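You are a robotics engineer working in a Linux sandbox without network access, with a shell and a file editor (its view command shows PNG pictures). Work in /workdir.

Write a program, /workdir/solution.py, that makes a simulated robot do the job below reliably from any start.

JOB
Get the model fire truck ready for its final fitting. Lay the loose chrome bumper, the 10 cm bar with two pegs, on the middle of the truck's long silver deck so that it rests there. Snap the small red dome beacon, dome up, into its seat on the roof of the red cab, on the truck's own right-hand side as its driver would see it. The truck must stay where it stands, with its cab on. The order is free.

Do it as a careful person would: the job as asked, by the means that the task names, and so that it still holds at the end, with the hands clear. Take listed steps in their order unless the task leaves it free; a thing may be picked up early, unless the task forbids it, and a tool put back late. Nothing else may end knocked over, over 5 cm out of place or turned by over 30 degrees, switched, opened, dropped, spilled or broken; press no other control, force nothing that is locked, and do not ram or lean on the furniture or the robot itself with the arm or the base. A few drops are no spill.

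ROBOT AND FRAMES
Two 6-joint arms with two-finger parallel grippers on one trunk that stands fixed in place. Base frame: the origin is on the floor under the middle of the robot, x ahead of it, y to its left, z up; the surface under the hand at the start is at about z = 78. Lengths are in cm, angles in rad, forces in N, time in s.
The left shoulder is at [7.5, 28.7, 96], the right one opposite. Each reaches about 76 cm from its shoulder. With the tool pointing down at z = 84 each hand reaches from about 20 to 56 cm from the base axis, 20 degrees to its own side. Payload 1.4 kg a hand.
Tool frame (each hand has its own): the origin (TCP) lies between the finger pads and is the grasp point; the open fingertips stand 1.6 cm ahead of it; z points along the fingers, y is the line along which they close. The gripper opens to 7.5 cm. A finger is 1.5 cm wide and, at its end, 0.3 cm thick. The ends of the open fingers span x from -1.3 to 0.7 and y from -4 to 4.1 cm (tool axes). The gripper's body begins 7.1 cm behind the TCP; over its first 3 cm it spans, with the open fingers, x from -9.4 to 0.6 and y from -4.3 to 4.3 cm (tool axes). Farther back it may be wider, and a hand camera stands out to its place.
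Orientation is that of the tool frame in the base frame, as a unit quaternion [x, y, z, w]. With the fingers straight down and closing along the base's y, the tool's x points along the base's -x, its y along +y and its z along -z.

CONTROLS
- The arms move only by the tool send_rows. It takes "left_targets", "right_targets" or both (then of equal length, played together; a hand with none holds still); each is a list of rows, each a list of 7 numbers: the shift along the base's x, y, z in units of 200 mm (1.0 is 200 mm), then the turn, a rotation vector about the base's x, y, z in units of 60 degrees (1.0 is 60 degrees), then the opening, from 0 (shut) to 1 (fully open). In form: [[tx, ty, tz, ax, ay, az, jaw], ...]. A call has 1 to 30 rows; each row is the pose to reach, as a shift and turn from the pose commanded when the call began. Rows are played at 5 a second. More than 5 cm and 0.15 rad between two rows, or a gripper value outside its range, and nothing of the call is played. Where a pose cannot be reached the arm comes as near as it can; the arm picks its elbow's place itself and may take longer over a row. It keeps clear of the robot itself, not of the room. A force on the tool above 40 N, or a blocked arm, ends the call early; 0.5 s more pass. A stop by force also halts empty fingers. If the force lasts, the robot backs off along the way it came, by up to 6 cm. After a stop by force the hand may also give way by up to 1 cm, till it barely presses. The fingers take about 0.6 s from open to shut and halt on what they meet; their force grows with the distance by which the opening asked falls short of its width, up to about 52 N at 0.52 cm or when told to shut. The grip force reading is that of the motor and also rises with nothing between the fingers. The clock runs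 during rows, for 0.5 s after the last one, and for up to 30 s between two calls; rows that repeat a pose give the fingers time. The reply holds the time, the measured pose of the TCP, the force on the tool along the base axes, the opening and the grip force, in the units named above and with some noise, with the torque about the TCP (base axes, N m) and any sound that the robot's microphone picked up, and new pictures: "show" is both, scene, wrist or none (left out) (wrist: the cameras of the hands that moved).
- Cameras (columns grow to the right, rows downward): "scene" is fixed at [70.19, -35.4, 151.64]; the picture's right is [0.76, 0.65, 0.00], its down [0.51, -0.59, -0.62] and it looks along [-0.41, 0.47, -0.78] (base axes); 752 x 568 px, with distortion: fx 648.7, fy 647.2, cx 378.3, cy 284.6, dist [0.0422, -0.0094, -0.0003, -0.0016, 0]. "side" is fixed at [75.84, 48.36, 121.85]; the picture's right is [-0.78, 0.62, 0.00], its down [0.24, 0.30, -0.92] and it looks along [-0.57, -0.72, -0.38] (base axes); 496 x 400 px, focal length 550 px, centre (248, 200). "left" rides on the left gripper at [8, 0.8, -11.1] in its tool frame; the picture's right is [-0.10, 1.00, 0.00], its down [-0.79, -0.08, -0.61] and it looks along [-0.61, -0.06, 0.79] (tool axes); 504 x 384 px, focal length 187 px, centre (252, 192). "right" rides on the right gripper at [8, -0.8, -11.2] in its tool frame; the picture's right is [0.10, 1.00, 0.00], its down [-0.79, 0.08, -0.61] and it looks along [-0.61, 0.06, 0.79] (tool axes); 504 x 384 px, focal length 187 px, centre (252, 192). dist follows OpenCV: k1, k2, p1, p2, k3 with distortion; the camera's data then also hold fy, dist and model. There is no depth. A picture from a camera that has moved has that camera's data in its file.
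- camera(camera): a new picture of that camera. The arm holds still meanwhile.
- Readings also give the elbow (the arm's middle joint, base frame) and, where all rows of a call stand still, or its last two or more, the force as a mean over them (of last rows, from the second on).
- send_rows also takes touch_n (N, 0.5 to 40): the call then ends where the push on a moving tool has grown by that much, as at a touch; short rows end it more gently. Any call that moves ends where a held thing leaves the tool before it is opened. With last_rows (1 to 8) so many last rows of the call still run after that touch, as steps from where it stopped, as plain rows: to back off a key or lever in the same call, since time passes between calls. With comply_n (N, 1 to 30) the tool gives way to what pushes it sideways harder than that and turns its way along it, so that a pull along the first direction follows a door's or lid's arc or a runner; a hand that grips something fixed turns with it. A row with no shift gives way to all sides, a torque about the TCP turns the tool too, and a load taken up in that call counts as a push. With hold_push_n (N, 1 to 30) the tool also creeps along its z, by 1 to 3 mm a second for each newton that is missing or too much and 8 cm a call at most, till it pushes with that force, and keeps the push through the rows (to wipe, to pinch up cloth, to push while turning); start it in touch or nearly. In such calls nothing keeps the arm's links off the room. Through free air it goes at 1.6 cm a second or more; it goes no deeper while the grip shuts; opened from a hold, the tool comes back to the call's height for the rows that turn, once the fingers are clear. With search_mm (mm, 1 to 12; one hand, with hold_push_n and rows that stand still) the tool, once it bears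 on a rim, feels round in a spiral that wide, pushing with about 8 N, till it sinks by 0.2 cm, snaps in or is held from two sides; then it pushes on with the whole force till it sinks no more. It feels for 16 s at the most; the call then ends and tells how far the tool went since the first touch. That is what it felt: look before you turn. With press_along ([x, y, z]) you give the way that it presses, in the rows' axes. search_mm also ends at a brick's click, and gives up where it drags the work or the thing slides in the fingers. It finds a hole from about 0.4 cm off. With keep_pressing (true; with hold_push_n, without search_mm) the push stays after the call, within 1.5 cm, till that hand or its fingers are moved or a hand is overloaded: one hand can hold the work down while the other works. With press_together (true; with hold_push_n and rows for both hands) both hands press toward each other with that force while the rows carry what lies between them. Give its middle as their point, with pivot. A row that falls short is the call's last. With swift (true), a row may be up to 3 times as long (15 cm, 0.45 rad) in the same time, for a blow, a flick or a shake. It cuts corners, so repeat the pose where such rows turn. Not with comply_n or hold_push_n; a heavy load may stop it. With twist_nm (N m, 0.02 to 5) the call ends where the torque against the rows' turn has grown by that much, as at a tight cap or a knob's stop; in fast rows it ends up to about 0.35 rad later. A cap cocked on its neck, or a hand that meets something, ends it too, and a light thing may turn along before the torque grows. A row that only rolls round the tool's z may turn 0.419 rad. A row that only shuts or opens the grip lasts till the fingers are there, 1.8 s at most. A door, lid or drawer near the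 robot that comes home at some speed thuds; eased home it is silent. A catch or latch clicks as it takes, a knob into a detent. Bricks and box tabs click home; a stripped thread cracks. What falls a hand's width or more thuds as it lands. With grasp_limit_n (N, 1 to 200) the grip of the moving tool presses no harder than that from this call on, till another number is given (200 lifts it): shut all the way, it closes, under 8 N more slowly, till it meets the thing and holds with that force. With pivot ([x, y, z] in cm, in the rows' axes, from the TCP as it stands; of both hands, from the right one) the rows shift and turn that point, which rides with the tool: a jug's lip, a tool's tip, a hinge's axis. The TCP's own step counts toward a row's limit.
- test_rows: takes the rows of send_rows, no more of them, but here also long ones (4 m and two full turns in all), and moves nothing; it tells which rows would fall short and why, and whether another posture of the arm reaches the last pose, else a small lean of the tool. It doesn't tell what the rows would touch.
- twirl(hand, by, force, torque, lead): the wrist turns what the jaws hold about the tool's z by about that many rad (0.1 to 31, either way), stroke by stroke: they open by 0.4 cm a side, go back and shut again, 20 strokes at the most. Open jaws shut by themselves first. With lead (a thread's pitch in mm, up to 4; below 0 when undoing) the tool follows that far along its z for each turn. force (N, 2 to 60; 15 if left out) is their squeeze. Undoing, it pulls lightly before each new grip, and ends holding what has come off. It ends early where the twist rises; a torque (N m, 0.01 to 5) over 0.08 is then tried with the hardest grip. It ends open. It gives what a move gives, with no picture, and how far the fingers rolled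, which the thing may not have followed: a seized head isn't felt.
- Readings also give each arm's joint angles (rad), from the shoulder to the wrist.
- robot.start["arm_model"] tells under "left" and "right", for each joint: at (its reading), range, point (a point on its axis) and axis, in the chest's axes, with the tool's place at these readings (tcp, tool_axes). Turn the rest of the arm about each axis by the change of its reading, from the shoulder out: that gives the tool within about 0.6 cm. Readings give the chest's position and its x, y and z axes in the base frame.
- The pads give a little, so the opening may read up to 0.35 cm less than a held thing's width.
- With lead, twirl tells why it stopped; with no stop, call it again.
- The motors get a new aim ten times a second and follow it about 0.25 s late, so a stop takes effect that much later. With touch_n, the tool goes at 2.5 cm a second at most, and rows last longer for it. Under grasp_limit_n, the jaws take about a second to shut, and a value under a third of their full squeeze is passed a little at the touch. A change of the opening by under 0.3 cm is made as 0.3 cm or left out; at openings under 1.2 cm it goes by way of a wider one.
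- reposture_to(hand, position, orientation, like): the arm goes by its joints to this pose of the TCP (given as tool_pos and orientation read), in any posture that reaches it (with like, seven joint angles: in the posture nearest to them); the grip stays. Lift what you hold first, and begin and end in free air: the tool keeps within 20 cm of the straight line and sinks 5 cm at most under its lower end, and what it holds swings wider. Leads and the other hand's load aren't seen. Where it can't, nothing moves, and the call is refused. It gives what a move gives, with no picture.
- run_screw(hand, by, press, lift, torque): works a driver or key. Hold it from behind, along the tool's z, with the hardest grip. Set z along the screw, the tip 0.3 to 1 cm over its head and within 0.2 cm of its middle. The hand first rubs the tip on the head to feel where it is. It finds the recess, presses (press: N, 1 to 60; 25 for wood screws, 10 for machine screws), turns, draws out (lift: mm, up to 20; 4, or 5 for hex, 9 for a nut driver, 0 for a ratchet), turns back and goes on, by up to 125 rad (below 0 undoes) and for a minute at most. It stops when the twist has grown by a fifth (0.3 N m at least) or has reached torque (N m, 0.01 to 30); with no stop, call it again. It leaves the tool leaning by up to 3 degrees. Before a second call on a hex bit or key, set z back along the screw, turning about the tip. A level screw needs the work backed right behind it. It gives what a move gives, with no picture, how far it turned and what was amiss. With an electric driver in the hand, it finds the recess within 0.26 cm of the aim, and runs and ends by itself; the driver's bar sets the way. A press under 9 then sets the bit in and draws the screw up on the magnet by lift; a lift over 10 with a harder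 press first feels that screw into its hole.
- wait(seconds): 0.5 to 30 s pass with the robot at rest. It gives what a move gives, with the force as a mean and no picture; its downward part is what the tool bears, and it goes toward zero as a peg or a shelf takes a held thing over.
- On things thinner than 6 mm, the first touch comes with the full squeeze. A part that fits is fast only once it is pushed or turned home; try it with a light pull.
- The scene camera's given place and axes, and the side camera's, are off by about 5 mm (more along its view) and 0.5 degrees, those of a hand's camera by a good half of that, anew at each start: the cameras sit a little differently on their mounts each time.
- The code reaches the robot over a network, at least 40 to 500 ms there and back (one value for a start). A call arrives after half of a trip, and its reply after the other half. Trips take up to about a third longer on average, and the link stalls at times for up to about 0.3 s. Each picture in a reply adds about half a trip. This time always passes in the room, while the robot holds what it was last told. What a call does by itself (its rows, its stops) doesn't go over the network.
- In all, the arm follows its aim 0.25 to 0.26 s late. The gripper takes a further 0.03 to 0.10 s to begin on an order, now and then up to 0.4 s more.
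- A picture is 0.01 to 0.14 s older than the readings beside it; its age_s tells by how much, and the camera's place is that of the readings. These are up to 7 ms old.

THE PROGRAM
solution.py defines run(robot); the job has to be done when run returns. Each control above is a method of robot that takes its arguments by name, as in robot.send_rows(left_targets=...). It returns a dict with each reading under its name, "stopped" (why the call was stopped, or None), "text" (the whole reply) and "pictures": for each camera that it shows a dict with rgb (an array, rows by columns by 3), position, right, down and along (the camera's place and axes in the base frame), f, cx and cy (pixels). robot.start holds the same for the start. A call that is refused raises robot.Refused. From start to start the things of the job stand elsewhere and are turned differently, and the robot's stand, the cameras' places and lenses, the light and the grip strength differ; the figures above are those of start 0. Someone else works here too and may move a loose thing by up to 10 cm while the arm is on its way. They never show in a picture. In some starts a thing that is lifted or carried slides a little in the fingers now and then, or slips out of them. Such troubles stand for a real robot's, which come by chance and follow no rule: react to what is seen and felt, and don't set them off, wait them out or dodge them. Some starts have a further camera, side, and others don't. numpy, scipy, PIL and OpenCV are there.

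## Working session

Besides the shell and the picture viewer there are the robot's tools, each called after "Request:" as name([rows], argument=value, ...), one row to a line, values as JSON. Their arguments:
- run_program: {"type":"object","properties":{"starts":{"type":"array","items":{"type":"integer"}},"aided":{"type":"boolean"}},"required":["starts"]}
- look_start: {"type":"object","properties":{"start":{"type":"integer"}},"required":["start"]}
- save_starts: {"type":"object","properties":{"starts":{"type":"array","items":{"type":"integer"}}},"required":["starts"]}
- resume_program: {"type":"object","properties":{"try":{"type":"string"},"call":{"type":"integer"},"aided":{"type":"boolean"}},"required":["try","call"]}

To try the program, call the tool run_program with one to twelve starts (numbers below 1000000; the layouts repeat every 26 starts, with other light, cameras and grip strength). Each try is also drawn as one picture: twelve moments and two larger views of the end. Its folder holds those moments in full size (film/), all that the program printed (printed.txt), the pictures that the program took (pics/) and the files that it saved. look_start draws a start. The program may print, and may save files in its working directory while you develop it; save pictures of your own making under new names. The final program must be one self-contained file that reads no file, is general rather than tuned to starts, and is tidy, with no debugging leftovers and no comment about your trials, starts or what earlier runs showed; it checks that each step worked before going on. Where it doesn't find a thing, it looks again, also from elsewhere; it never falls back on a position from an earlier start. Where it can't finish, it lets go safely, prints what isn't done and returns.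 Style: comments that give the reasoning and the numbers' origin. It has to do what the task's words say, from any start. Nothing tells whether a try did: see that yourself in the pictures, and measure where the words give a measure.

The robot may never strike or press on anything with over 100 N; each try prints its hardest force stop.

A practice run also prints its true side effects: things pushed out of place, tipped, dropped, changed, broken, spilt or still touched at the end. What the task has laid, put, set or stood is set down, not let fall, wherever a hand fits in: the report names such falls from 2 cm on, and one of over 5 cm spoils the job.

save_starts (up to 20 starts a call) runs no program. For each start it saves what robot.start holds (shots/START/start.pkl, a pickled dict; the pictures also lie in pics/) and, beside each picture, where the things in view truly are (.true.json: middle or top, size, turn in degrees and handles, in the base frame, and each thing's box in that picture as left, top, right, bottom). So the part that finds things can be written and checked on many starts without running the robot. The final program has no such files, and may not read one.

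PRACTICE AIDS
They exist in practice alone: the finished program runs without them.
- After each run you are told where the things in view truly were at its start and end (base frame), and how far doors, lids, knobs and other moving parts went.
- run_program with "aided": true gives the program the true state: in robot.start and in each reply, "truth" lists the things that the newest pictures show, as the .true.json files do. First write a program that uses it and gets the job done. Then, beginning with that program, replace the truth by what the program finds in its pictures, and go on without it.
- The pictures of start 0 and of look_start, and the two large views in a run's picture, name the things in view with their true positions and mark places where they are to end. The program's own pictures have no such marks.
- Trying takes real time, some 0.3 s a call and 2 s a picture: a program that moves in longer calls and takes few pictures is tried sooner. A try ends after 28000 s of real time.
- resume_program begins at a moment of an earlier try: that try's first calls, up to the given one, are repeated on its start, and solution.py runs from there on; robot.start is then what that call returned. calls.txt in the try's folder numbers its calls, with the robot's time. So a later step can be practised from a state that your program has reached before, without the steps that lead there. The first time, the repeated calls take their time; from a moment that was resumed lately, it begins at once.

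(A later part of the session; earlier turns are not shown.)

View /workdir/dev/m1.png

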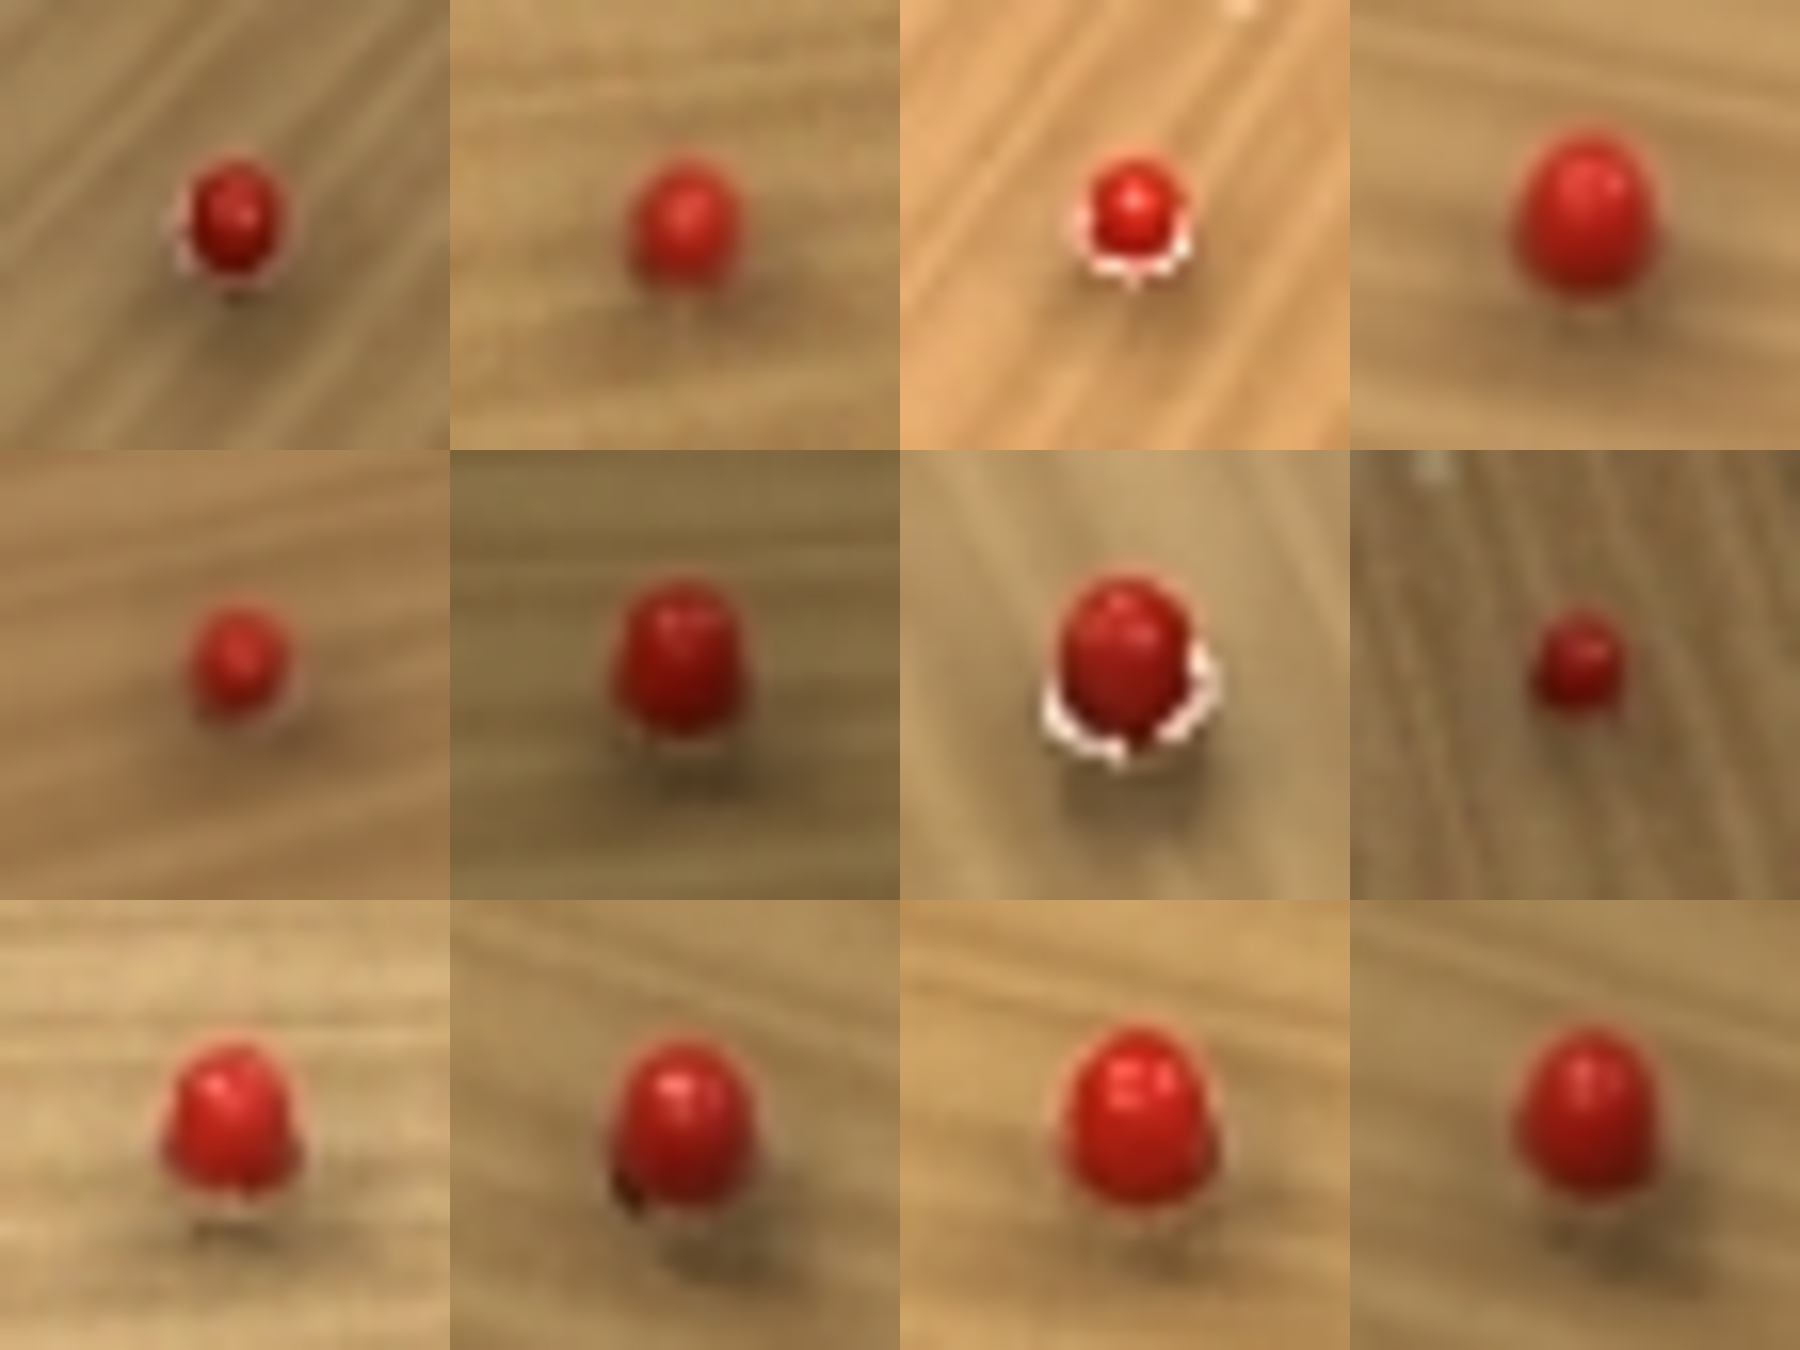

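View /workdir/dev/m.png

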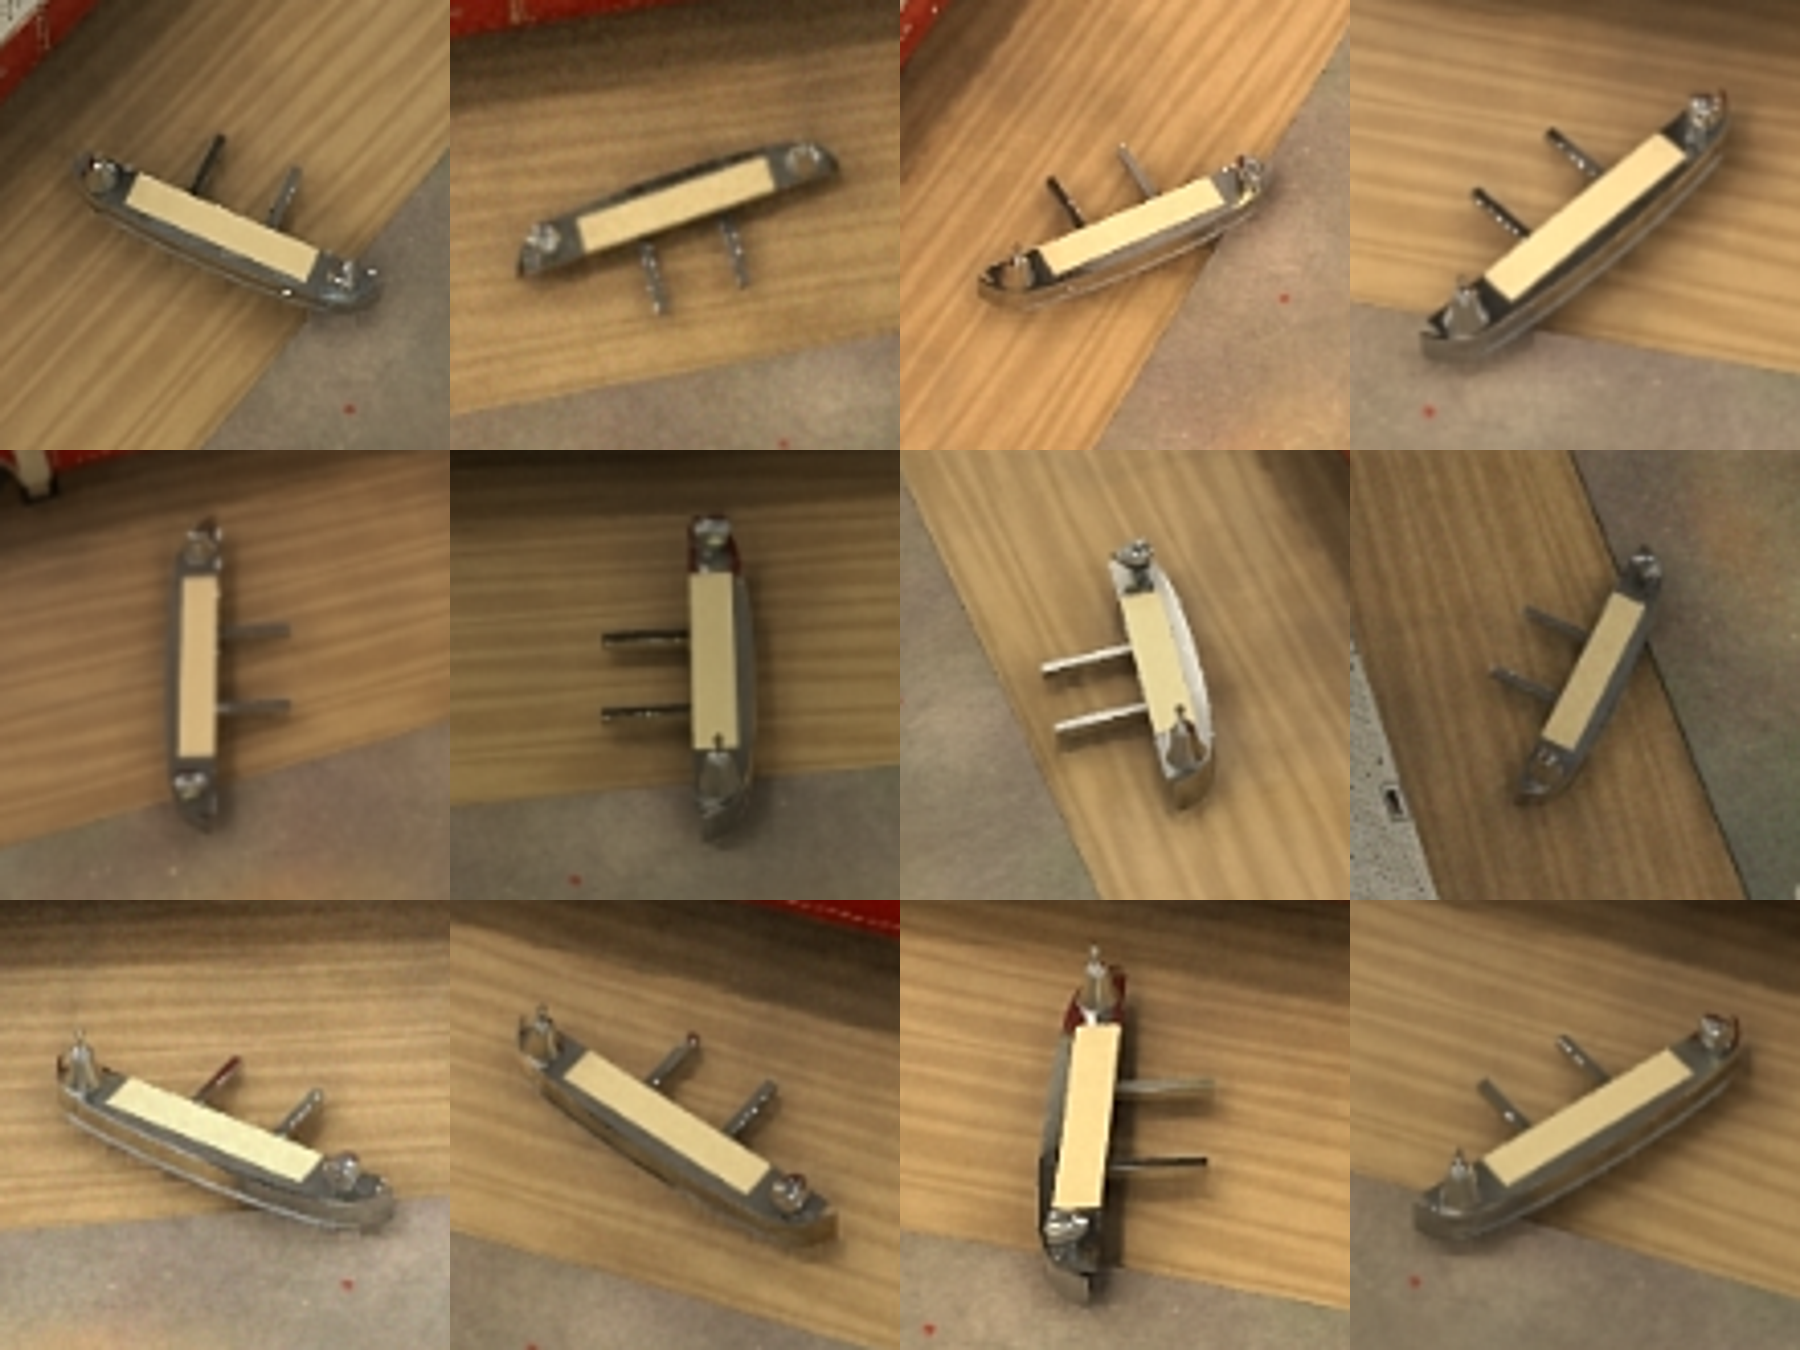

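```bash
cd /workdir; cat > dev/kin.py <<'E'
import numpy as np
from scipy.spatial.transform import Rotation as Rot
from scipy.optimize import least_squares
class Kin:
    def __init__(s, start, side):
        m=start['arm_model'][side]
        C=np.array(start['chest axes']).T; c=np.array(start['chest position'])
        s.idx=[i for i,a in enumerate(m['axis']) if np.linalg.norm(a)>.5]
        s.at=np.array(m['at'])[s.idx]; s.rng=np.array(m['range'])[s.idx]
        s.pt=np.array(m['point'])[s.idx]@C.T+c; s.ax=np.array(m['axis'])[s.idx]@C.T
        s.ax/=np.linalg.norm(s.ax,axis=1)[:,None]
        s.p0=C@m['tcp']+c; s.R0=Rot.from_matrix(C@np.array(m['tool_axes']).T).as_matrix()
    def fk(s,q):
        p,R=s.p0,s.R0
        Rs=Rot.from_rotvec(s.ax*(q-s.at)[:,None]).as_matrix()
        for i in range(5,-1,-1):
            p=s.pt[i]+Rs[i]@(p-s.pt[i]); R=Rs[i]@R
        return p,R
    def ik(s,p,R,q0=None):
        def f(q):
            a,B=s.fk(q); return np.r_[a-p,20*Rot.from_matrix(B@R.T).as_rotvec()]
        q0=np.clip(s.at if q0 is None else q0,s.rng[:,0]+1e-3,s.rng[:,1]-1e-3)
        r=least_squares(f,q0,bounds=(s.rng[:,0],s.rng[:,1]),max_nfev=60)
        return r.x,np.linalg.norm(r.fun)
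DOWN=np.diag([-1.,1,-1])
def ori(yaw,pitch=0,roll=0):
    return Rot.from_euler('ZYX',[yaw,-pitch,roll],degrees=True).as_matrix()@DOWN
if __name__=='__main__':
    import pickle
    d=pickle.load(open('shots/0/start.pkl','rb'))
    K=Kin(d,'left')
    np.set_printoptions(precision=2,suppress=True,linewidth=200)
    for P in ([52,2,80],[57,7,80],[62,12,80],[67,12,80],[43,4,88],[48,9,88],[53,14,88],[53,14,95]):
        for yaw in (-90,-45,-20,0,45,90):
            out=[]
            for pitch in (0,10,20,30,40):
                q,e=K.ik(np.array(P,float),ori(yaw,pitch)); out.append(f'{e:4.1f}({q[2]:.2f},{q[3]:.2f})')
            print(P,yaw,*out)
E
python3 dev/kin.py
```

```text
[52, 2, 80] -90  2.1(0.24,1.41)  0.6(0.24,1.38)  0.0(0.67,1.10)  0.0(0.95,0.87)  0.0(1.14,0.68)
[52, 2, 80] -45  3.3(0.24,1.36)  0.7(0.24,1.30)  0.0(0.93,0.80)  0.0(1.31,0.43)  0.0(1.58,0.09)
[52, 2, 80] -20  3.3(0.24,1.36)  0.7(0.24,1.30)  0.0(0.94,0.80)  0.0(1.32,0.43)  0.0(1.59,0.08)
[52, 2, 80] 0  3.0(0.24,1.37)  0.7(0.24,1.32)  0.0(0.88,0.87)  0.0(1.23,0.54)  0.0(1.48,0.23)
[52, 2, 80] 45  1.3(0.24,1.44)  0.6(0.24,1.43)  0.0(0.24,1.42)  0.0(0.57,1.23)  0.0(0.67,1.16)
[52, 2, 80] 90  0.0(0.69,1.26)  0.9(0.28,1.54)  2.6(0.33,1.54)  4.4(0.37,1.54)  6.2(0.41,1.54)
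[57, 7, 80] -90  3.1(0.24,1.36)  1.9(0.24,1.34)  0.8(0.24,1.32)  0.0(0.42,1.20)  0.0(0.74,0.97)
[57, 7, 80] -45  4.5(0.24,1.31)  2.0(0.24,1.25)  0.0(0.61,0.98)  0.0(1.11,0.55)  0.0(1.41,0.20)
[57, 7, 80] -20  4.7(0.24,1.31)  2.0(0.24,1.24)  0.0(0.66,0.93)  0.0(1.16,0.49)  0.0(1.47,0.13)
[57, 7, 80] 0  4.4(0.24,1.31)  2.0(0.24,1.25)  0.0(0.59,1.00)  0.0(1.09,0.57)  0.0(1.39,0.23)
[57, 7, 80] 45  2.9(0.24,1.37)  1.9(0.24,1.35)  1.0(0.24,1.33)  0.2(0.24,1.31)  0.0(0.59,1.09)
[57, 7, 80] 90  0.8(0.24,1.45)  1.8(0.24,1.49)  3.0(0.24,1.52)  4.3(0.28,1.54)  5.7(0.32,1.54)
[62, 12, 80] -90  4.6(0.24,1.30)  3.7(0.24,1.28)  2.9(0.24,1.26)  2.2(0.24,1.24)  1.6(0.24,1.22)
[62, 12, 80] -45  6.2(0.24,1.24)  3.8(0.24,1.18)  1.4(0.24,1.12)  0.0(0.74,0.75)  0.0(1.15,0.36)
[62, 12, 80] -20  6.5(0.24,1.23)  3.8(0.24,1.16)  1.1(0.24,1.09)  0.0(0.87,0.63)  0.0(1.26,0.23)
[62, 12, 80] 0  6.4(0.24,1.24)  3.8(0.24,1.17)  1.2(0.24,1.10)  0.0(0.82,0.68)  0.0(1.21,0.28)
[62, 12, 80] 45  5.0(0.24,1.29)  3.7(0.24,1.26)  2.5(0.24,1.23)  1.4(0.24,1.19)  0.3(0.24,1.16)
[62, 12, 80] 90  2.9(0.24,1.37)  3.6(0.24,1.39)  4.5(0.24,1.42)  5.5(0.24,1.45)  6.5(0.24,1.47)
[67, 12, 80] -90  7.5(0.24,1.18)  6.7(0.24,1.16)  5.9(0.24,1.13)  5.2(0.24,1.10)  4.6(0.24,1.06)
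[67, 12, 80] -45  9.2(0.24,1.12)  6.8(0.24,1.05)  4.4(0.24,0.99)  2.1(0.24,0.91)  0.0(0.47,0.70)
[67, 12, 80] -20  9.5(0.24,1.10)  6.8(0.24,1.03)  4.1(0.24,0.96)  1.4(0.24,0.88)  0.0(0.77,0.47)
[67, 12, 80] 0  9.4(0.24,1.11)  6.8(0.24,1.04)  4.2(0.24,0.97)  1.6(0.24,0.89)  0.0(0.70,0.53)
[67, 12, 80] 45  8.1(0.24,1.16)  6.7(0.24,1.12)  5.4(0.24,1.08)  4.2(0.24,1.04)  3.0(0.24,0.98)
[67, 12, 80] 90  6.0(0.24,1.23)  6.6(0.24,1.26)  7.4(0.24,1.28)  8.3(0.24,1.29)  9.2(0.24,1.30)
[43, 4, 88] -90  0.0(0.93,1.31)  0.0(1.16,1.12)  0.0(1.34,0.95)  0.0(1.50,0.79)  0.0(1.64,0.63)
[43, 4, 88] -45  0.0(0.72,1.41)  0.0(1.15,1.05)  0.0(1.46,0.75)  0.0(1.72,0.46)  0.0(1.94,0.17)
[43, 4, 88] -20  0.0(0.73,1.41)  0.0(1.15,1.06)  0.0(1.45,0.76)  0.0(1.71,0.48)  0.0(1.93,0.19)
[43, 4, 88] 0  0.0(0.81,1.37)  0.0(1.15,1.08)  0.0(1.41,0.83)  0.0(1.63,0.59)  0.0(1.83,0.34)
[43, 4, 88] 45  0.0(1.09,1.24)  0.0(1.16,1.19)  0.0(1.21,1.15)  0.0(1.24,1.13)  0.0(1.26,1.14)
[43, 4, 88] 90  0.7(1.35,1.14)  1.7(1.17,1.30)  2.9(0.98,1.47)  4.4(0.91,1.54)  6.1(0.93,1.54)
[48, 9, 88] -90  0.0(0.78,1.38)  0.0(1.00,1.21)  0.0(1.17,1.07)  0.0(1.30,0.94)  0.0(1.42,0.82)
[48, 9, 88] -45  0.2(0.44,1.54)  0.0(1.00,1.13)  0.0(1.33,0.81)  0.0(1.60,0.52)  0.0(1.83,0.23)
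[48, 9, 88] -20  0.3(0.43,1.54)  0.0(0.99,1.12)  0.0(1.35,0.79)  0.0(1.63,0.49)  0.0(1.87,0.18)
[48, 9, 88] 0  0.1(0.45,1.54)  0.0(1.00,1.14)  0.0(1.32,0.84)  0.0(1.57,0.56)  0.0(1.79,0.29)
[48, 9, 88] 45  0.0(0.86,1.35)  0.0(1.00,1.23)  0.0(1.12,1.14)  0.0(1.21,1.06)  0.0(1.29,0.99)
[48, 9, 88] 90  0.0(1.18,1.20)  0.0(1.01,1.36)  0.5(0.81,1.54)  2.3(0.84,1.54)  4.1(0.86,1.54)
[53, 14, 88] -90  0.3(0.44,1.54)  0.0(0.67,1.38)  0.0(0.85,1.25)  0.0(0.99,1.15)  0.0(1.09,1.07)
[53, 14, 88] -45  1.7(0.33,1.54)  0.0(0.65,1.29)  0.0(1.11,0.93)  0.0(1.41,0.62)  0.0(1.65,0.33)
[53, 14, 88] -20  1.9(0.31,1.54)  0.0(0.65,1.28)  0.0(1.15,0.87)  0.0(1.47,0.54)  0.0(1.73,0.22)
[53, 14, 88] 0  1.8(0.32,1.54)  0.0(0.65,1.28)  0.0(1.13,0.90)  0.0(1.44,0.58)  0.0(1.69,0.28)
[53, 14, 88] 45  0.5(0.41,1.54)  0.0(0.67,1.36)  0.0(0.91,1.18)  0.0(1.09,1.03)  0.0(1.23,0.90)
[53, 14, 88] 90  0.0(0.87,1.34)  0.0(0.68,1.49)  0.8(0.65,1.54)  2.0(0.70,1.54)  3.4(0.75,1.54)
[53, 14, 95] -90  2.3(0.55,1.54)  1.4(0.52,1.54)  0.5(0.51,1.54)  0.0(0.59,1.48)  0.0(0.78,1.36)
[53, 14, 95] -45  3.6(0.44,1.54)  1.1(0.35,1.54)  0.0(0.79,1.22)  0.0(1.18,0.88)  0.0(1.47,0.58)
[53, 14, 95] -20  3.8(0.42,1.54)  1.1(0.32,1.54)  0.0(0.84,1.16)  0.0(1.25,0.80)  0.0(1.55,0.48)
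[53, 14, 95] 0  3.7(0.43,1.54)  1.1(0.34,1.54)  0.0(0.82,1.19)  0.0(1.22,0.84)  0.0(1.51,0.53)
[53, 14, 95] 45  2.5(0.52,1.54)  1.3(0.49,1.54)  0.1(0.46,1.54)  0.0(0.77,1.33)  0.0(0.98,1.17)
[53, 14, 95] 90  0.9(0.67,1.54)  1.9(0.70,1.54)  3.0(0.73,1.54)  4.1(0.77,1.54)  5.3(0.80,1.54)
```

```bash
cd /workdir; cat > dev/xlib.py <<'E'
import pickle, numpy as np
from scipy.spatial.transform import Rotation as Rot
np.set_printoptions(precision=2,suppress=True,linewidth=200)
DOWN=np.diag([-1.,1,-1])
def ori(yaw,pitch=0,roll=0):
    return Rot.from_euler('ZYX',[yaw,-pitch,roll],degrees=True).as_matrix()@DOWN
class X:
    def __init__(s,robot):
        s.r=robot; s.last=dict(robot.start); s.log=[]; s.jaw={h:min(1,s.last[h+'_gripper_width']/7.5) for h in ('left','right')}
    def pose(s,h):
        return np.array(s.last[h+'_tool_pos']),Rot.from_quat(s.last[h+'_orientation']).as_matrix()
    def note(s,rep,tag):
        s.last.update({k:v for k,v in rep.items() if k!='pictures'})
        s.log.append((tag,rep)); return rep
    def move(s,h,p,R=None,jaw=None,step=2.5,hold=1,tag='',say=True,**kw):
        p0,R0=s.pose(h); R=R0 if R is None else R
        d=np.array(p,float)-p0; w=Rot.from_matrix(R@R0.T).as_rotvec()
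        n=int(min(30-hold,max(1,np.ceil(np.linalg.norm(d)/step),np.ceil(np.linalg.norm(w)/.1))))
        if jaw is not None: s.jaw[h]=jaw
        rows=[[*(d*min(1,k/n)/20),*(w*min(1,k/n)/(np.pi/3)),s.jaw[h]] for k in range(1,n+hold+1)]
        rep=s.note(s.r.send_rows(**{h+'_targets':[[float(v) for v in r] for r in rows]},**kw),tag)
        p1,R1=s.pose(h)
        if say: print(tag,h,'t',rep['time_s'],'at',p1,'err',p1-p,np.degrees(Rot.from_matrix(R1@R.T).as_rotvec()),'F',rep[h+'_wrist_force'],'w',rep[h+'_gripper_width'],rep['stopped'])
        return rep
    def cam(s,c,tag=''):
        rep=s.r.camera(camera=c); s.log.append((tag,{**s.last,**rep})); return rep
    def save(s,name='log.pkl'):
        pickle.dump(s.log,open(name,'wb'))
E
cat > dev/e1.py <<'E'
def run(robot):
    x=X(robot)
    try:
        T={t['name']:t for t in robot.start['truth']}
        c=np.array(T['truck cab']['centre'])
        r=x.move('right',[28,-30,103],ori(0),tag='away'); print(r['text']); print(r.keys())
        r=x.move('left',c+[0,0,16],ori(-20,10),tag='a',show='both'); print(r['text'])
        r=x.move('left',c+[3,0,9],ori(-20,10),tag='b',show='wrist')
        r=x.move('left',c+[8,0,9],ori(0,10),tag='c',show='wrist')
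        r=x.move('left',c+[3,0,7],ori(60,0),tag='d',show='wrist')
        r=x.move('left',c+[3,0,7],ori(60,0),jaw=0.12,hold=5,tag='e',show='both')
        x.cam('side','e')
        print(r['truth'])
        r=x.move('left',c+[3,0,7],ori(-20,0),tag='f',show='wrist')
        r=x.move('left',c+[3,0,7],ori(-100,0),tag='g',show='both')
        x.cam('side','g')
        r=x.move('left',c+[3,-5,7],ori(-100,-10),jaw=1,tag='h',show='wrist')
    finally:
        x.save()
E
cat dev/xlib.py dev/e1.py > solution.py
```

```text
(no output)
```

Request:
run_program(starts=[0], aided=true)

```text
start 0: the program ran to its end; ended at 22 s after 11 calls; force stops 0; side effects: none; picture: runs/004_start0/film.png
truly, at the start (base frame, cm): chrome bumper middle [51.4, -10.1, 79.4], turned 105.0 degrees; truck deck top [40.2, -13.8, 83.8], turned -90.0 degrees; truck cab middle [40.0, 4.8, 83.8], turned -90.0 degrees; front left wheel middle [35.8, 2.5, 80.1], turned to -0.0 degrees (shut 0.0, open 360.0); boom rest middle [40.0, -2.7, 85.1], turned -90.0 degrees; model fire truck middle [39.9, -12.9, 82.1], turned -90.0 degrees; rear left wheel middle [36.5, -25.4, 80.1], turned to -0.0 degrees (shut 0.0, open 360.0); front right wheel middle [44.2, 2.5, 80.1], turned to -0.0 degrees (shut 0.0, open 360.0); rear right wheel middle [43.4, -25.4, 80.1], turned to -0.0 degrees (shut 0.0, open 360.0); roof beacon middle [52.0, 2.0, 78.6], turned -90.0 degrees
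truly, at the end (base frame, cm): chrome bumper middle [51.4, -10.1, 79.4], turned 105.0 degrees; truck deck top [40.2, -13.8, 83.8], turned -90.0 degrees; truck cab middle [40.0, 4.8, 83.8], turned -90.0 degrees; boom rest middle [40.0, -2.7, 85.1], turned -90.0 degrees; front right wheel middle [44.2, 2.5, 80.1], turned to -0.0 degrees (shut 0.0, open 360.0); front left wheel middle [35.8, 2.5, 80.1], turned to -0.0 degrees (shut 0.0, open 360.0); model fire truck middle [39.9, -12.9, 82.1], turned -90.0 degrees; roof beacon middle [52.0, 2.0, 78.6], turned -90.0 degrees; rear left wheel middle [36.5, -25.4, 80.1], turned to -0.0 degrees (shut 0.0, open 360.0); rear right wheel middle [43.4, -25.4, 80.1], turned to -0.0 degrees (shut 0.0, open 360.0); mirror stay middle [78.7, 10.0, 78.4], turned -90.0 degrees; mirror head middle [80.2, 8.0, 78.5], turned -90.0 degrees; mirror strut middle [81.3, 8.0, 78.5], turned -90.0 degrees; mirror stay middle [81.7, 6.6, 78.5], turned -90.0 degrees; mirror stay middle [82.0, 9.6, 78.5], turned -90.0 degrees; mirror head middle [82.4, 10.8, 78.5], turned -90.0 degrees
truly, parts that move: front left wheel turns from 0 (shut) to 360 (open) degrees: -0 at the start, -0 to -0 on the way, -0 at the end; rear left wheel turns from 0 (shut) to 360 (open) degrees: -0 at the start, -0 to -0 on the way, -0 at the end; front right wheel turns from 0 (shut) to 360 (open) degrees: -0 at the start, -0 to -0 on the way, -0 at the end; rear right wheel turns from 0 (shut) to 360 (open) degrees: -0 at the start, -0 to -0 on the way, -0 at the end; magnifier head turns from -15 (shut) to 60 (open) degrees: -0 at the start, -0 to -0 on the way, -0 at the end
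], 'yaw': 105.0, 'tilt': 2, 'foot_top_z': [78.0, 80.8]}, {'name': 'truck deck', 'top': [40.2, -13.8, 83.8], 'size': [15.0, 5.0], 'yaw': -90.0}, {'name': 'truck cab', 'centre': [40.0, 4.8, 83.8], 'size': [11.1, 9.9, 7.6], 'yaw': -90.0, 'tilt': 0, 'foot_top_z': [80.0, 87.6]}, {'name': 'boom rest', 'centre': [40.0, -2.7, 85.1], 'size': [0.3, 4.2, 2.7], 'yaw': -90.0, 'tilt': 0, 'foot_top_z': [83.8, 86.5]}, {'name': 'front right wheel', 'centre': [44.2, 2.5, 80.1], 'moves': 'turns', 'axis': [1.0, 0.0, 0.0], 'pivot': [44.2, 2.5, 80.1], 'now': -0.0, 'shut_open': [0.0, 360.0]}, {'name': 'front left wheel', 'centre': [35.8, 2.5, 80.1], 'moves': 'turns', 'axis': [1.0, 0.0, 0.0], 'pivot': [35.8, 2.5, 80.1], 'now': -0.0, 'shut_open': [0.0, 360.0]}, {'name': 'roof beacon', 'centre': [52.0, 2.0, 78.6], 'size': [0.9, 0.9, 1.2], 'yaw': -90.0, 'tilt': 0, 'foot_top_z': [78.0, 79.2]}, {'name': 'model fire truck', 'centre': [39.9, -12.9, 82.1], 'size': [45.2, 10.1, 6.6], 'yaw': -90.0, 'tilt': 0, 'foot_top_z': [78.7, 85.4]}, {'name': 'rear left wheel', 'centre': [36.5, -25.4, 80.1], 'moves': 'turns', 'axis': [1.0, 0.0, 0.0], 'pivot': [36.5, -25.4, 80.1], 'now': -0.0, 'shut_open': [0.0, 360.0]}, {'name': 'rear right wheel', 'centre': [43.4, -25.4, 80.1], 'moves': 'turns', 'axis': [1.0, 0.0, 0.0], 'pivot': [43.4, -25.4, 80.1], 'now': -0.0, 'shut_open': [0.0, 360.0]}, {'name': 'mirror stay', 'centre': [78.7, 10.0, 78.4], 'size': [1.7, 1.7, 0.1], 'yaw': -90.0, 'tilt': 0, 'foot_top_z': [78.4, 78.5]}, {'name': 'mirror head', 'centre': [80.2, 8.0, 78.5], 'size': [2.0, 1.0, 0.2], 'yaw': -90.0, 'tilt': 5, 'foot_top_z': [78.4, 78.6]}, {'name': 'mirror strut', 'centre': [81.3, 8.0, 78.5], 'size': [1.2, 1.2, 0.1], 'yaw': -90.0, 'tilt': 0, 'foot_top_z': [78.4, 78.5]}, {'name': 'ladder bracket', 'centre':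 [81.0, -2.4, 78.5], 'size': [0.2, 1.8, 2.7], 'yaw': 129.0, 'tilt': 90, 'foot_top_z': [78.4, 78.6]}, {'name': 'mirror stay', 'centre': [81.7, 6.6, 78.5], 'size': [1.8, 1.5, 0.1], 'yaw': -90.0, 'tilt': 0, 'foot_top_z': [78.4, 78.6]}, {'name': 'mirror stay', 'centre': [82.0, 9.6, 78.5], 'size': [1.8, 1.7, 0.1], 'yaw': -90.0, 'tilt': 0, 'foot_top_z': [78.4, 78.6]}]
f left t 16.8 at [42.92  4.83 91.41] err [-0.08  0.03  0.61] [-0.77  0.25  0.66] F [1.1, -0.3, 0.5] w 0.81 None
g left t 20.7 at [43.02  4.77 90.08] err [ 0.02 -0.03 -0.72] [0.76 0.34 0.02] F [-4.3, 3.9, -1.9] w 0.81 None
h left t 22.1 at [42.95  2.26 91.04] err [-0.05  2.46  0.24] [-5.75  0.15 -0.88] F [2.0, -1.1, 1.2] w 7.44 None
```

```bash
cd /workdir/runs/004_start0; ls . pics film; cut -c1-260 printed.txt | head -70; cat calls.txt | cut -c1-200
```

```text
.:
calls.txt
film
film.png
log.pkl
pics
printed.txt
solution.py

film:
00_0s.png
01_0s.png
02_4s.png
03_4s.png
04_11s.png
05_11s.png
06_13s.png
07_13s.png
08_21s.png
09_21s.png
10_22s.png
11_22s.png

pics:
000_left.json
000_left.png
000_right.json
000_right.png
000_scene.json
000_scene.png
000_side.json
000_side.png
002_left.json
002_left.png
002_scene.json
002_scene.png
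003_left.json
003_left.png
004_left.json
004_left.png
005_left.json
005_left.png
007_left.json
007_left.png
007_scene.json
007_scene.png
008_side.json
008_side.png
009_left.json
009_left.png
010_left.json
010_left.png
010_scene.json
010_scene.png
011_side.json
011_side.png
012_left.json
012_left.png
away right t 2.0 at [ 28.29 -29.93 102.89] err [ 0.29  0.07 -0.11] [ 0.    0.34 -0.23] F [2.4, 1.0, 2.0] w 7.51 None
time_s: 2.0
left_tool_pos: [25.9, 8.27, 98.76]
left_orientation: [0.002, 1.0, -0.005, -0.002]
left_wrist_force: [-0.3, -0.7, 1.2]
left_moment: [0.02, 0.02, -0.02]
left_gripper_width: 7.51
left_grasp_force: 0.0
left_joint angles: [0.726, 0.202, 0.0, 1.573, 1.363, 1.562, 0.723]
left_elbow: [11.5, 25.08, 121.91]
right_tool_pos: [28.29, -29.93, 102.89]
right_orientation: [0.002, 1.0, 0.0, -0.003]
right_wrist_force: [2.4, 1.0, 2.0]
right_moment: [0.01, -0.01, -0.03]
right_gripper_width: 7.51
right_grasp_force: 0.1
right_joint angles: [0.003, 0.0, 0.0, 1.632, 1.515, 1.571, 0.005]
right_elbow: [8.01, -30.0, 122.4]
right joints allow a turn about the tool's z of: [1.745, -1.745]
chest position: [0.01, -0.01, 96.0]
chest axes: [[1.0, 0.0, 0.0], [0.0, 1.0, 0.0], [0.0, 0.0, 1.0]]
dict_keys(['stopped', 'text', 'time_s', 'left_tool_pos', 'left_orientation', 'left_wrist_force', 'left_moment', 'left_gripper_width', 'left_grasp_force', 'left_joint angles', 'left_elbow', 'right_tool_pos', 'right_orientation', 'right_wrist_force', 'right_mome
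a left t 4.1 at [ 39.91   4.54 100.17] err [-0.09 -0.26  0.37] [-0.69 -0.01  0.05] F [-4.2, 2.1, -2.4] w 7.51 None
time_s: 4.1
left_tool_pos: [39.91, 4.54, 100.17]
left_orientation: [0.172, 0.981, -0.021, 0.087]
left_wrist_force: [-4.2, 2.1, -2.4]
left_moment: [-0.07, 0.02, 0.01]
left_gripper_width: 7.51
left_grasp_force: 0.1
left_joint angles: [0.632, 0.672, 0.0, 0.82, 1.475, 1.611, 0.281]
left_elbow: [20.89, 19.11, 116.7]
right_tool_pos: [28.28, -29.93, 102.89]
right_orientation: [0.002, 1.0, 0.0, -0.003]
right_wrist_force: [2.5, 0.0, 1.3]
right_moment: [-0.03, -0.04, -0.04]
right_gripper_width: 7.51
right_grasp_force: 0.1
right_joint angles: [0.003, -0.002, 0.0, 1.632, 1.515, 1.571, 0.005]
right_elbow: [8.01, -30.0, 122.4]
left joints allow a turn about the tool's z of: [2.443, -1.745]
chest position: [0.01, -0.01, 96.0]
chest axes: [[1.0, 0.0, 0.0], [0.0, 1.0, 0.0], [0.0, 0.0, 1.0]]
b left t 5.9 at [42.99  4.81 92.98] err [-0.01  0.01  0.18] [ 0.04 -0.49  0.02] F [0.4, -1.2, 1.6] w 7.51 None
c left t 7.6 at [47.92  4.91 92.62] err [-0.08  0.11 -0.18] [-0.4   0.02 -0.73] F [-3.5, 1.1, -0.5] w 7.51 None
d left t 10.7 at [43.09  5.03 89.87] err [ 0.09  0.23 -0.93] [0.97 1.75 0.  ] F [4.2, -2.5, 1.1] w 7.51 None
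e left t 12.6 at [43.06  4.89 90.87] err [0.06 0.09 0.07] [-0.44 -0.39  0.41] F [5.3, -2.9, 0.8] w 0.81 None
[{'name': 'chrome bumper', 'centre': [51.4, -10.1, 79.4], 'size': [3.7, 9.6, 2.5], 'yaw': 105.0, 'tilt': 2, 'foot_top_z': [78.0, 80.8]}, {'name': 'truck deck', 'top': [40.2, -13.8, 83.8], 'size': [15.0, 5.0], 'yaw': -90.0}, {'name': 'truck cab', 'centre': [40.
f left t 16.8 at [42.92  4.83 91.41] err [-0.08  0.03  0.61] [-0.77  0.25  0.66] F [1.1, -0.3, 0.5] w 0.81 None
g left t 20.7 at [43.02  4.77 90.08] err [ 0.02 -0.03 -0.72] [0.76 0.34 0.02] F [-4.3, 3.9, -1.9] w 0.81 None
h left t 22.1 at [42.95  2.26 91.04] err [-0.05  2.46  0.24] [-5.75  0.15 -0.88] F [2.0, -1.1, 1.2] w 7.44 None
1 2.0 s send_rows
2 4.1 s send_rows
3 5.9 s send_rows
4 7.6 s send_rows
5 10.7 s send_rows
6 12.6 s send_rows
7 12.9 s camera
8 16.8 s send_rows
9 20.7 s send_rows
10 21.0 s camera
11 22.1 s send_rows
```

View /workdir/runs/004_start0/film.png

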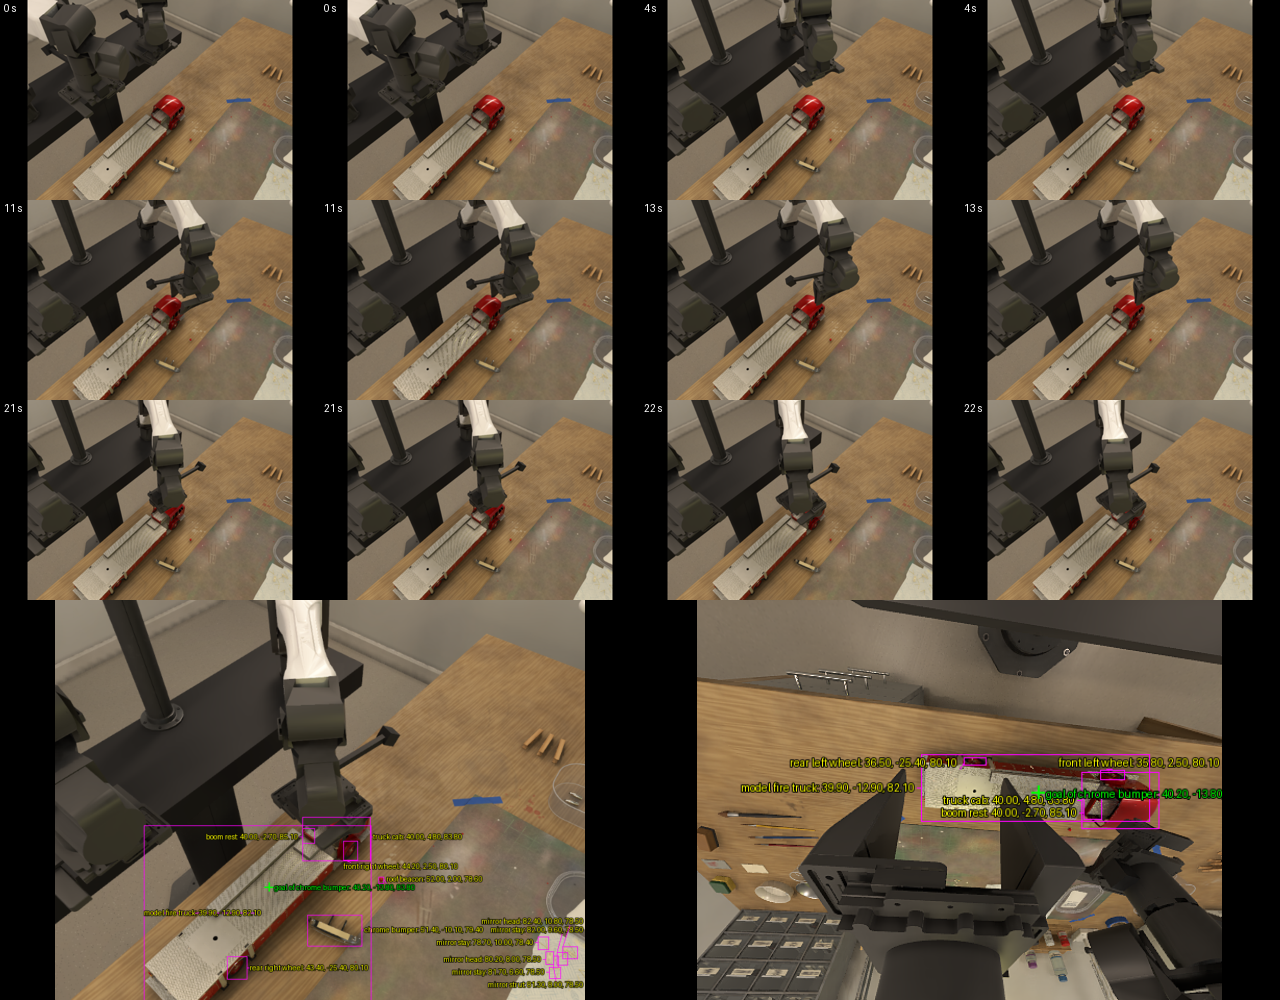

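```bash
cd /workdir; cat > dev/mont.py <<'E'
import sys
from PIL import Image, ImageDraw
# usage: mont.py cols scale crop(l,t,r,b|-) files...
cols=int(sys.argv[1]); sc=float(sys.argv[2]); crop=None if sys.argv[3]=='-' else tuple(map(int,sys.argv[3].split(',')))
ims=[]
for f in sys.argv[4:]:
    im=Image.open(f).convert('RGB')
    if crop: im=im.crop(crop)
    im=im.resize((int(im.width*sc),int(im.height*sc)),Image.BICUBIC)
    ImageDraw.Draw(im).text((2,2),'/'.join(f.split('/')[-3:]).replace('pics/',''),fill=(0,255,255))
    ims.append(im)
w=max(i.width for i in ims); h=max(i.height for i in ims)
W=Image.new('RGB',(w*cols,h*((len(ims)+cols-1)//cols)))
for i,im in enumerate(ims): W.paste(im,((i%cols)*w,(i//cols)*h))
W.save('/workdir/dev/m.png')
E
P=runs/004_start0/pics; python3 dev/mont.py 3 2 110,90,400,290 $P/003_left.png $P/004_left.png $P/005_left.png $P/007_left.png $P/009_left.png $P/010_left.png
```

```text
(no output)
```

View /workdir/dev/m.png

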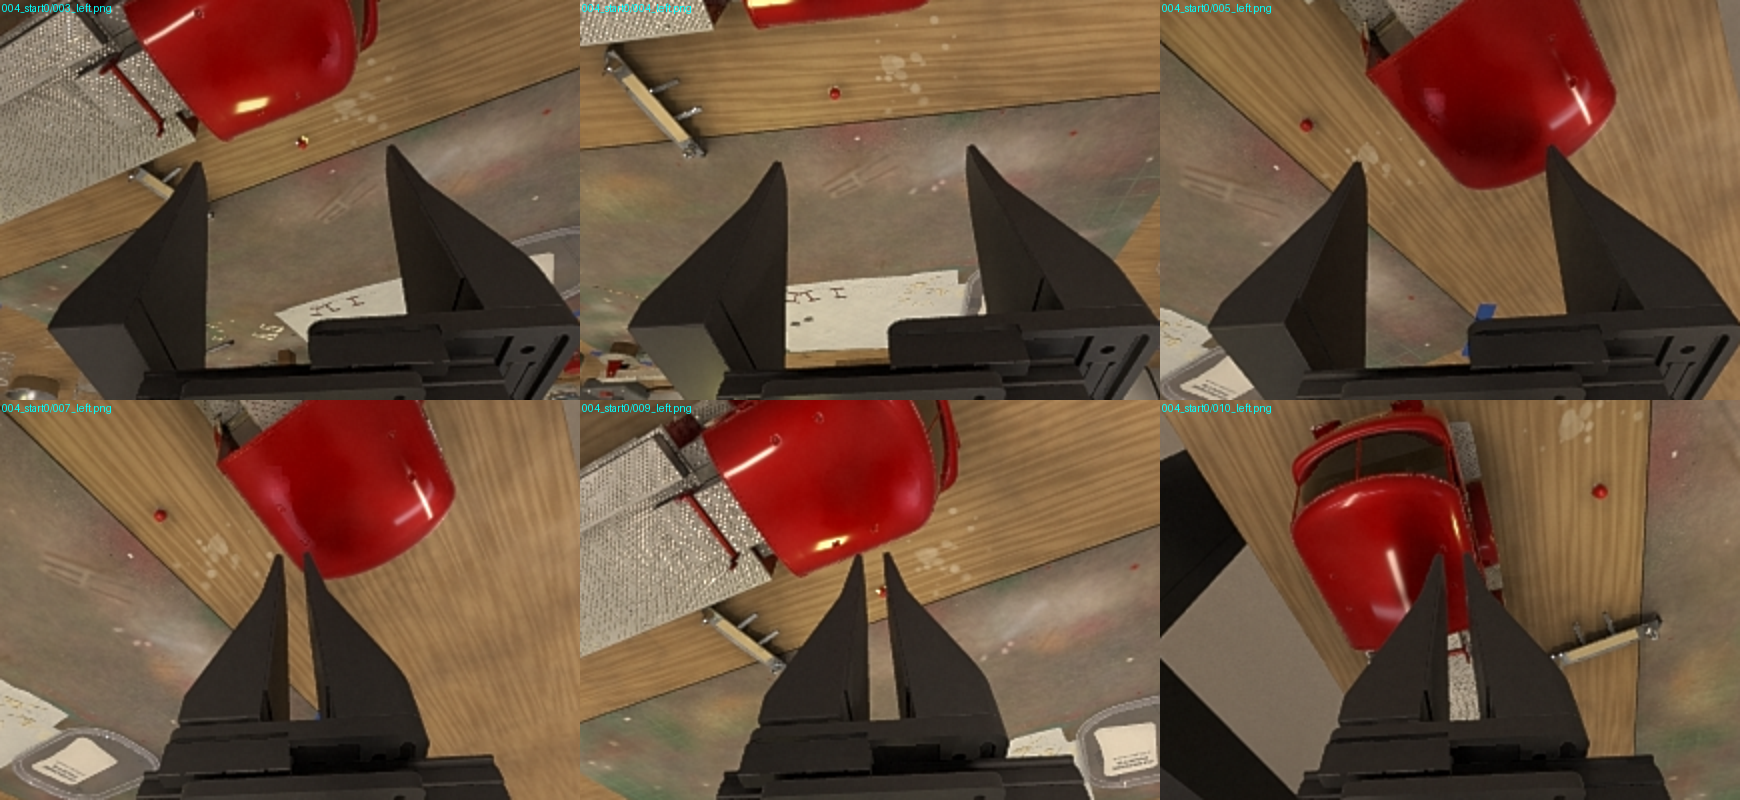

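```bash
cd /workdir; cat > dev/geo.py <<'E'
import pickle, json, glob, numpy as np, cv2
from scipy.spatial.transform import Rotation as Rot
from scipy.optimize import least_squares
np.set_printoptions(precision=2,suppress=True,linewidth=200)
class Cam:
    def __init__(s,d,shift=(0,0,0)):
        s.rgb=d['rgb']; s.p=np.array(d['position'],float)-np.array(shift,float)
        s.R=Rot.from_matrix(np.array([d['right'],d['down'],d['along']]).T).as_matrix()
        s.f=np.array([d['f'],d.get('fy',d['f'])]); s.c=np.array([d['cx'],d['cy']])-.5
        s.dist=np.array(d.get('dist',np.zeros(5)),float); s.p0=s.p.copy(); s.R0=s.R.copy()
    def proj(s,P,p=None,R=None):
        q=(np.asarray(P)-(s.p if p is None else p))@(s.R if R is None else R)
        z=np.maximum(q[...,2],1e-3); x=q[...,0]/z; y=q[...,1]/z
        if s.dist.any():
            k1,k2,p1,p2,k3=s.dist; r2=np.minimum(x*x+y*y,1.5); g=1+r2*(k1+r2*(k2+r2*k3))
            x,y=x*g+2*p1*x*y+p2*(r2+2*x*x), y*g+p1*(r2+2*y*y)+2*p2*x*y
        return np.stack([x,y],-1)*s.f+s.c
    def ray(s,uv):
        uv=np.asarray(uv,float); K=np.array([[s.f[0],0,s.c[0]],[0,s.f[1],s.c[1]],[0,0,1]])
        n=cv2.undistortPoints(uv.reshape(-1,1,2),K,s.dist).reshape(uv.shape)
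        d=np.concatenate([n,np.ones(n.shape[:-1]+(1,))],-1)@s.R.T
        return d/np.linalg.norm(d,axis=-1,keepdims=True)
    def onz(s,uv,z):
        d=s.ray(uv); return s.p+d*((z-s.p[2])/d[...,2])[...,None]
    def warp(s,P,img=None,interp=cv2.INTER_CUBIC):
        uv=s.proj(P).astype(np.float32); h,w=s.rgb.shape[:2]
        ok=(uv[...,0]>1)&(uv[...,0]<w-2)&(uv[...,1]>1)&(uv[...,1]<h-2)&(((P-s.p)@s.R[:,2])>0)
        return cv2.remap(s.rgb if img is None else img,uv[...,0],uv[...,1],interp),ok
def truth(s):
    T={}
    for f in glob.glob(f'/workdir/shots/{s}/pics/*.true.json'):
        for t in json.load(open(f))['things']: T[t['name']]=t
    return T
def origin(s):
    c=truth(s%26)['truck cab']['centre']; return np.array([round(c[0]/5)*5,round((c[1]-4.8)/5)*5+4.8,0])
def start(s): return pickle.load(open(f'/workdir/shots/{s}/start.pkl','rb'))
X0,X1,Y0,Y1,RES=-9,45,-70,45,.1
GX,GY=np.meshgrid(np.arange(X0,X1,RES),np.arange(Y0,Y1,RES),indexing='ij')
GRID=np.stack([GX,GY,np.full_like(GX,78.)],-1)
def hp(im,a=1.0,b=8):
    g=np.log(im.astype(np.float32)+12)
    return cv2.GaussianBlur(g,(0,0),a)-cv2.GaussianBlur(g,(0,0),b)
E
cat > dev/o1.py <<'E'
from geo import *
ims=[]
for s in range(40):
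    d=start(s); c=Cam(d['pictures']['scene'],origin(s)); im,ok=c.warp(GRID); ims.append(np.where(ok[...,None],im,0))
    if s<3: cv2.imwrite(f'/workdir/dev/o{s}.png',ims[-1][...,::-1])
print([('side' in start(s)['pictures']) for s in range(40)])
E
cd dev; python3 o1.py; python3 mont.py 1 0.9 - o1.png o2.png
```

```text
[True, True, True, True, True, True, True, True, True, True, True, True, True, True, True, True, True, True, True, True, True, True, True, True, True, True, True, True, True, True, True, True, True, True, True, True, True, True, True, True]
```

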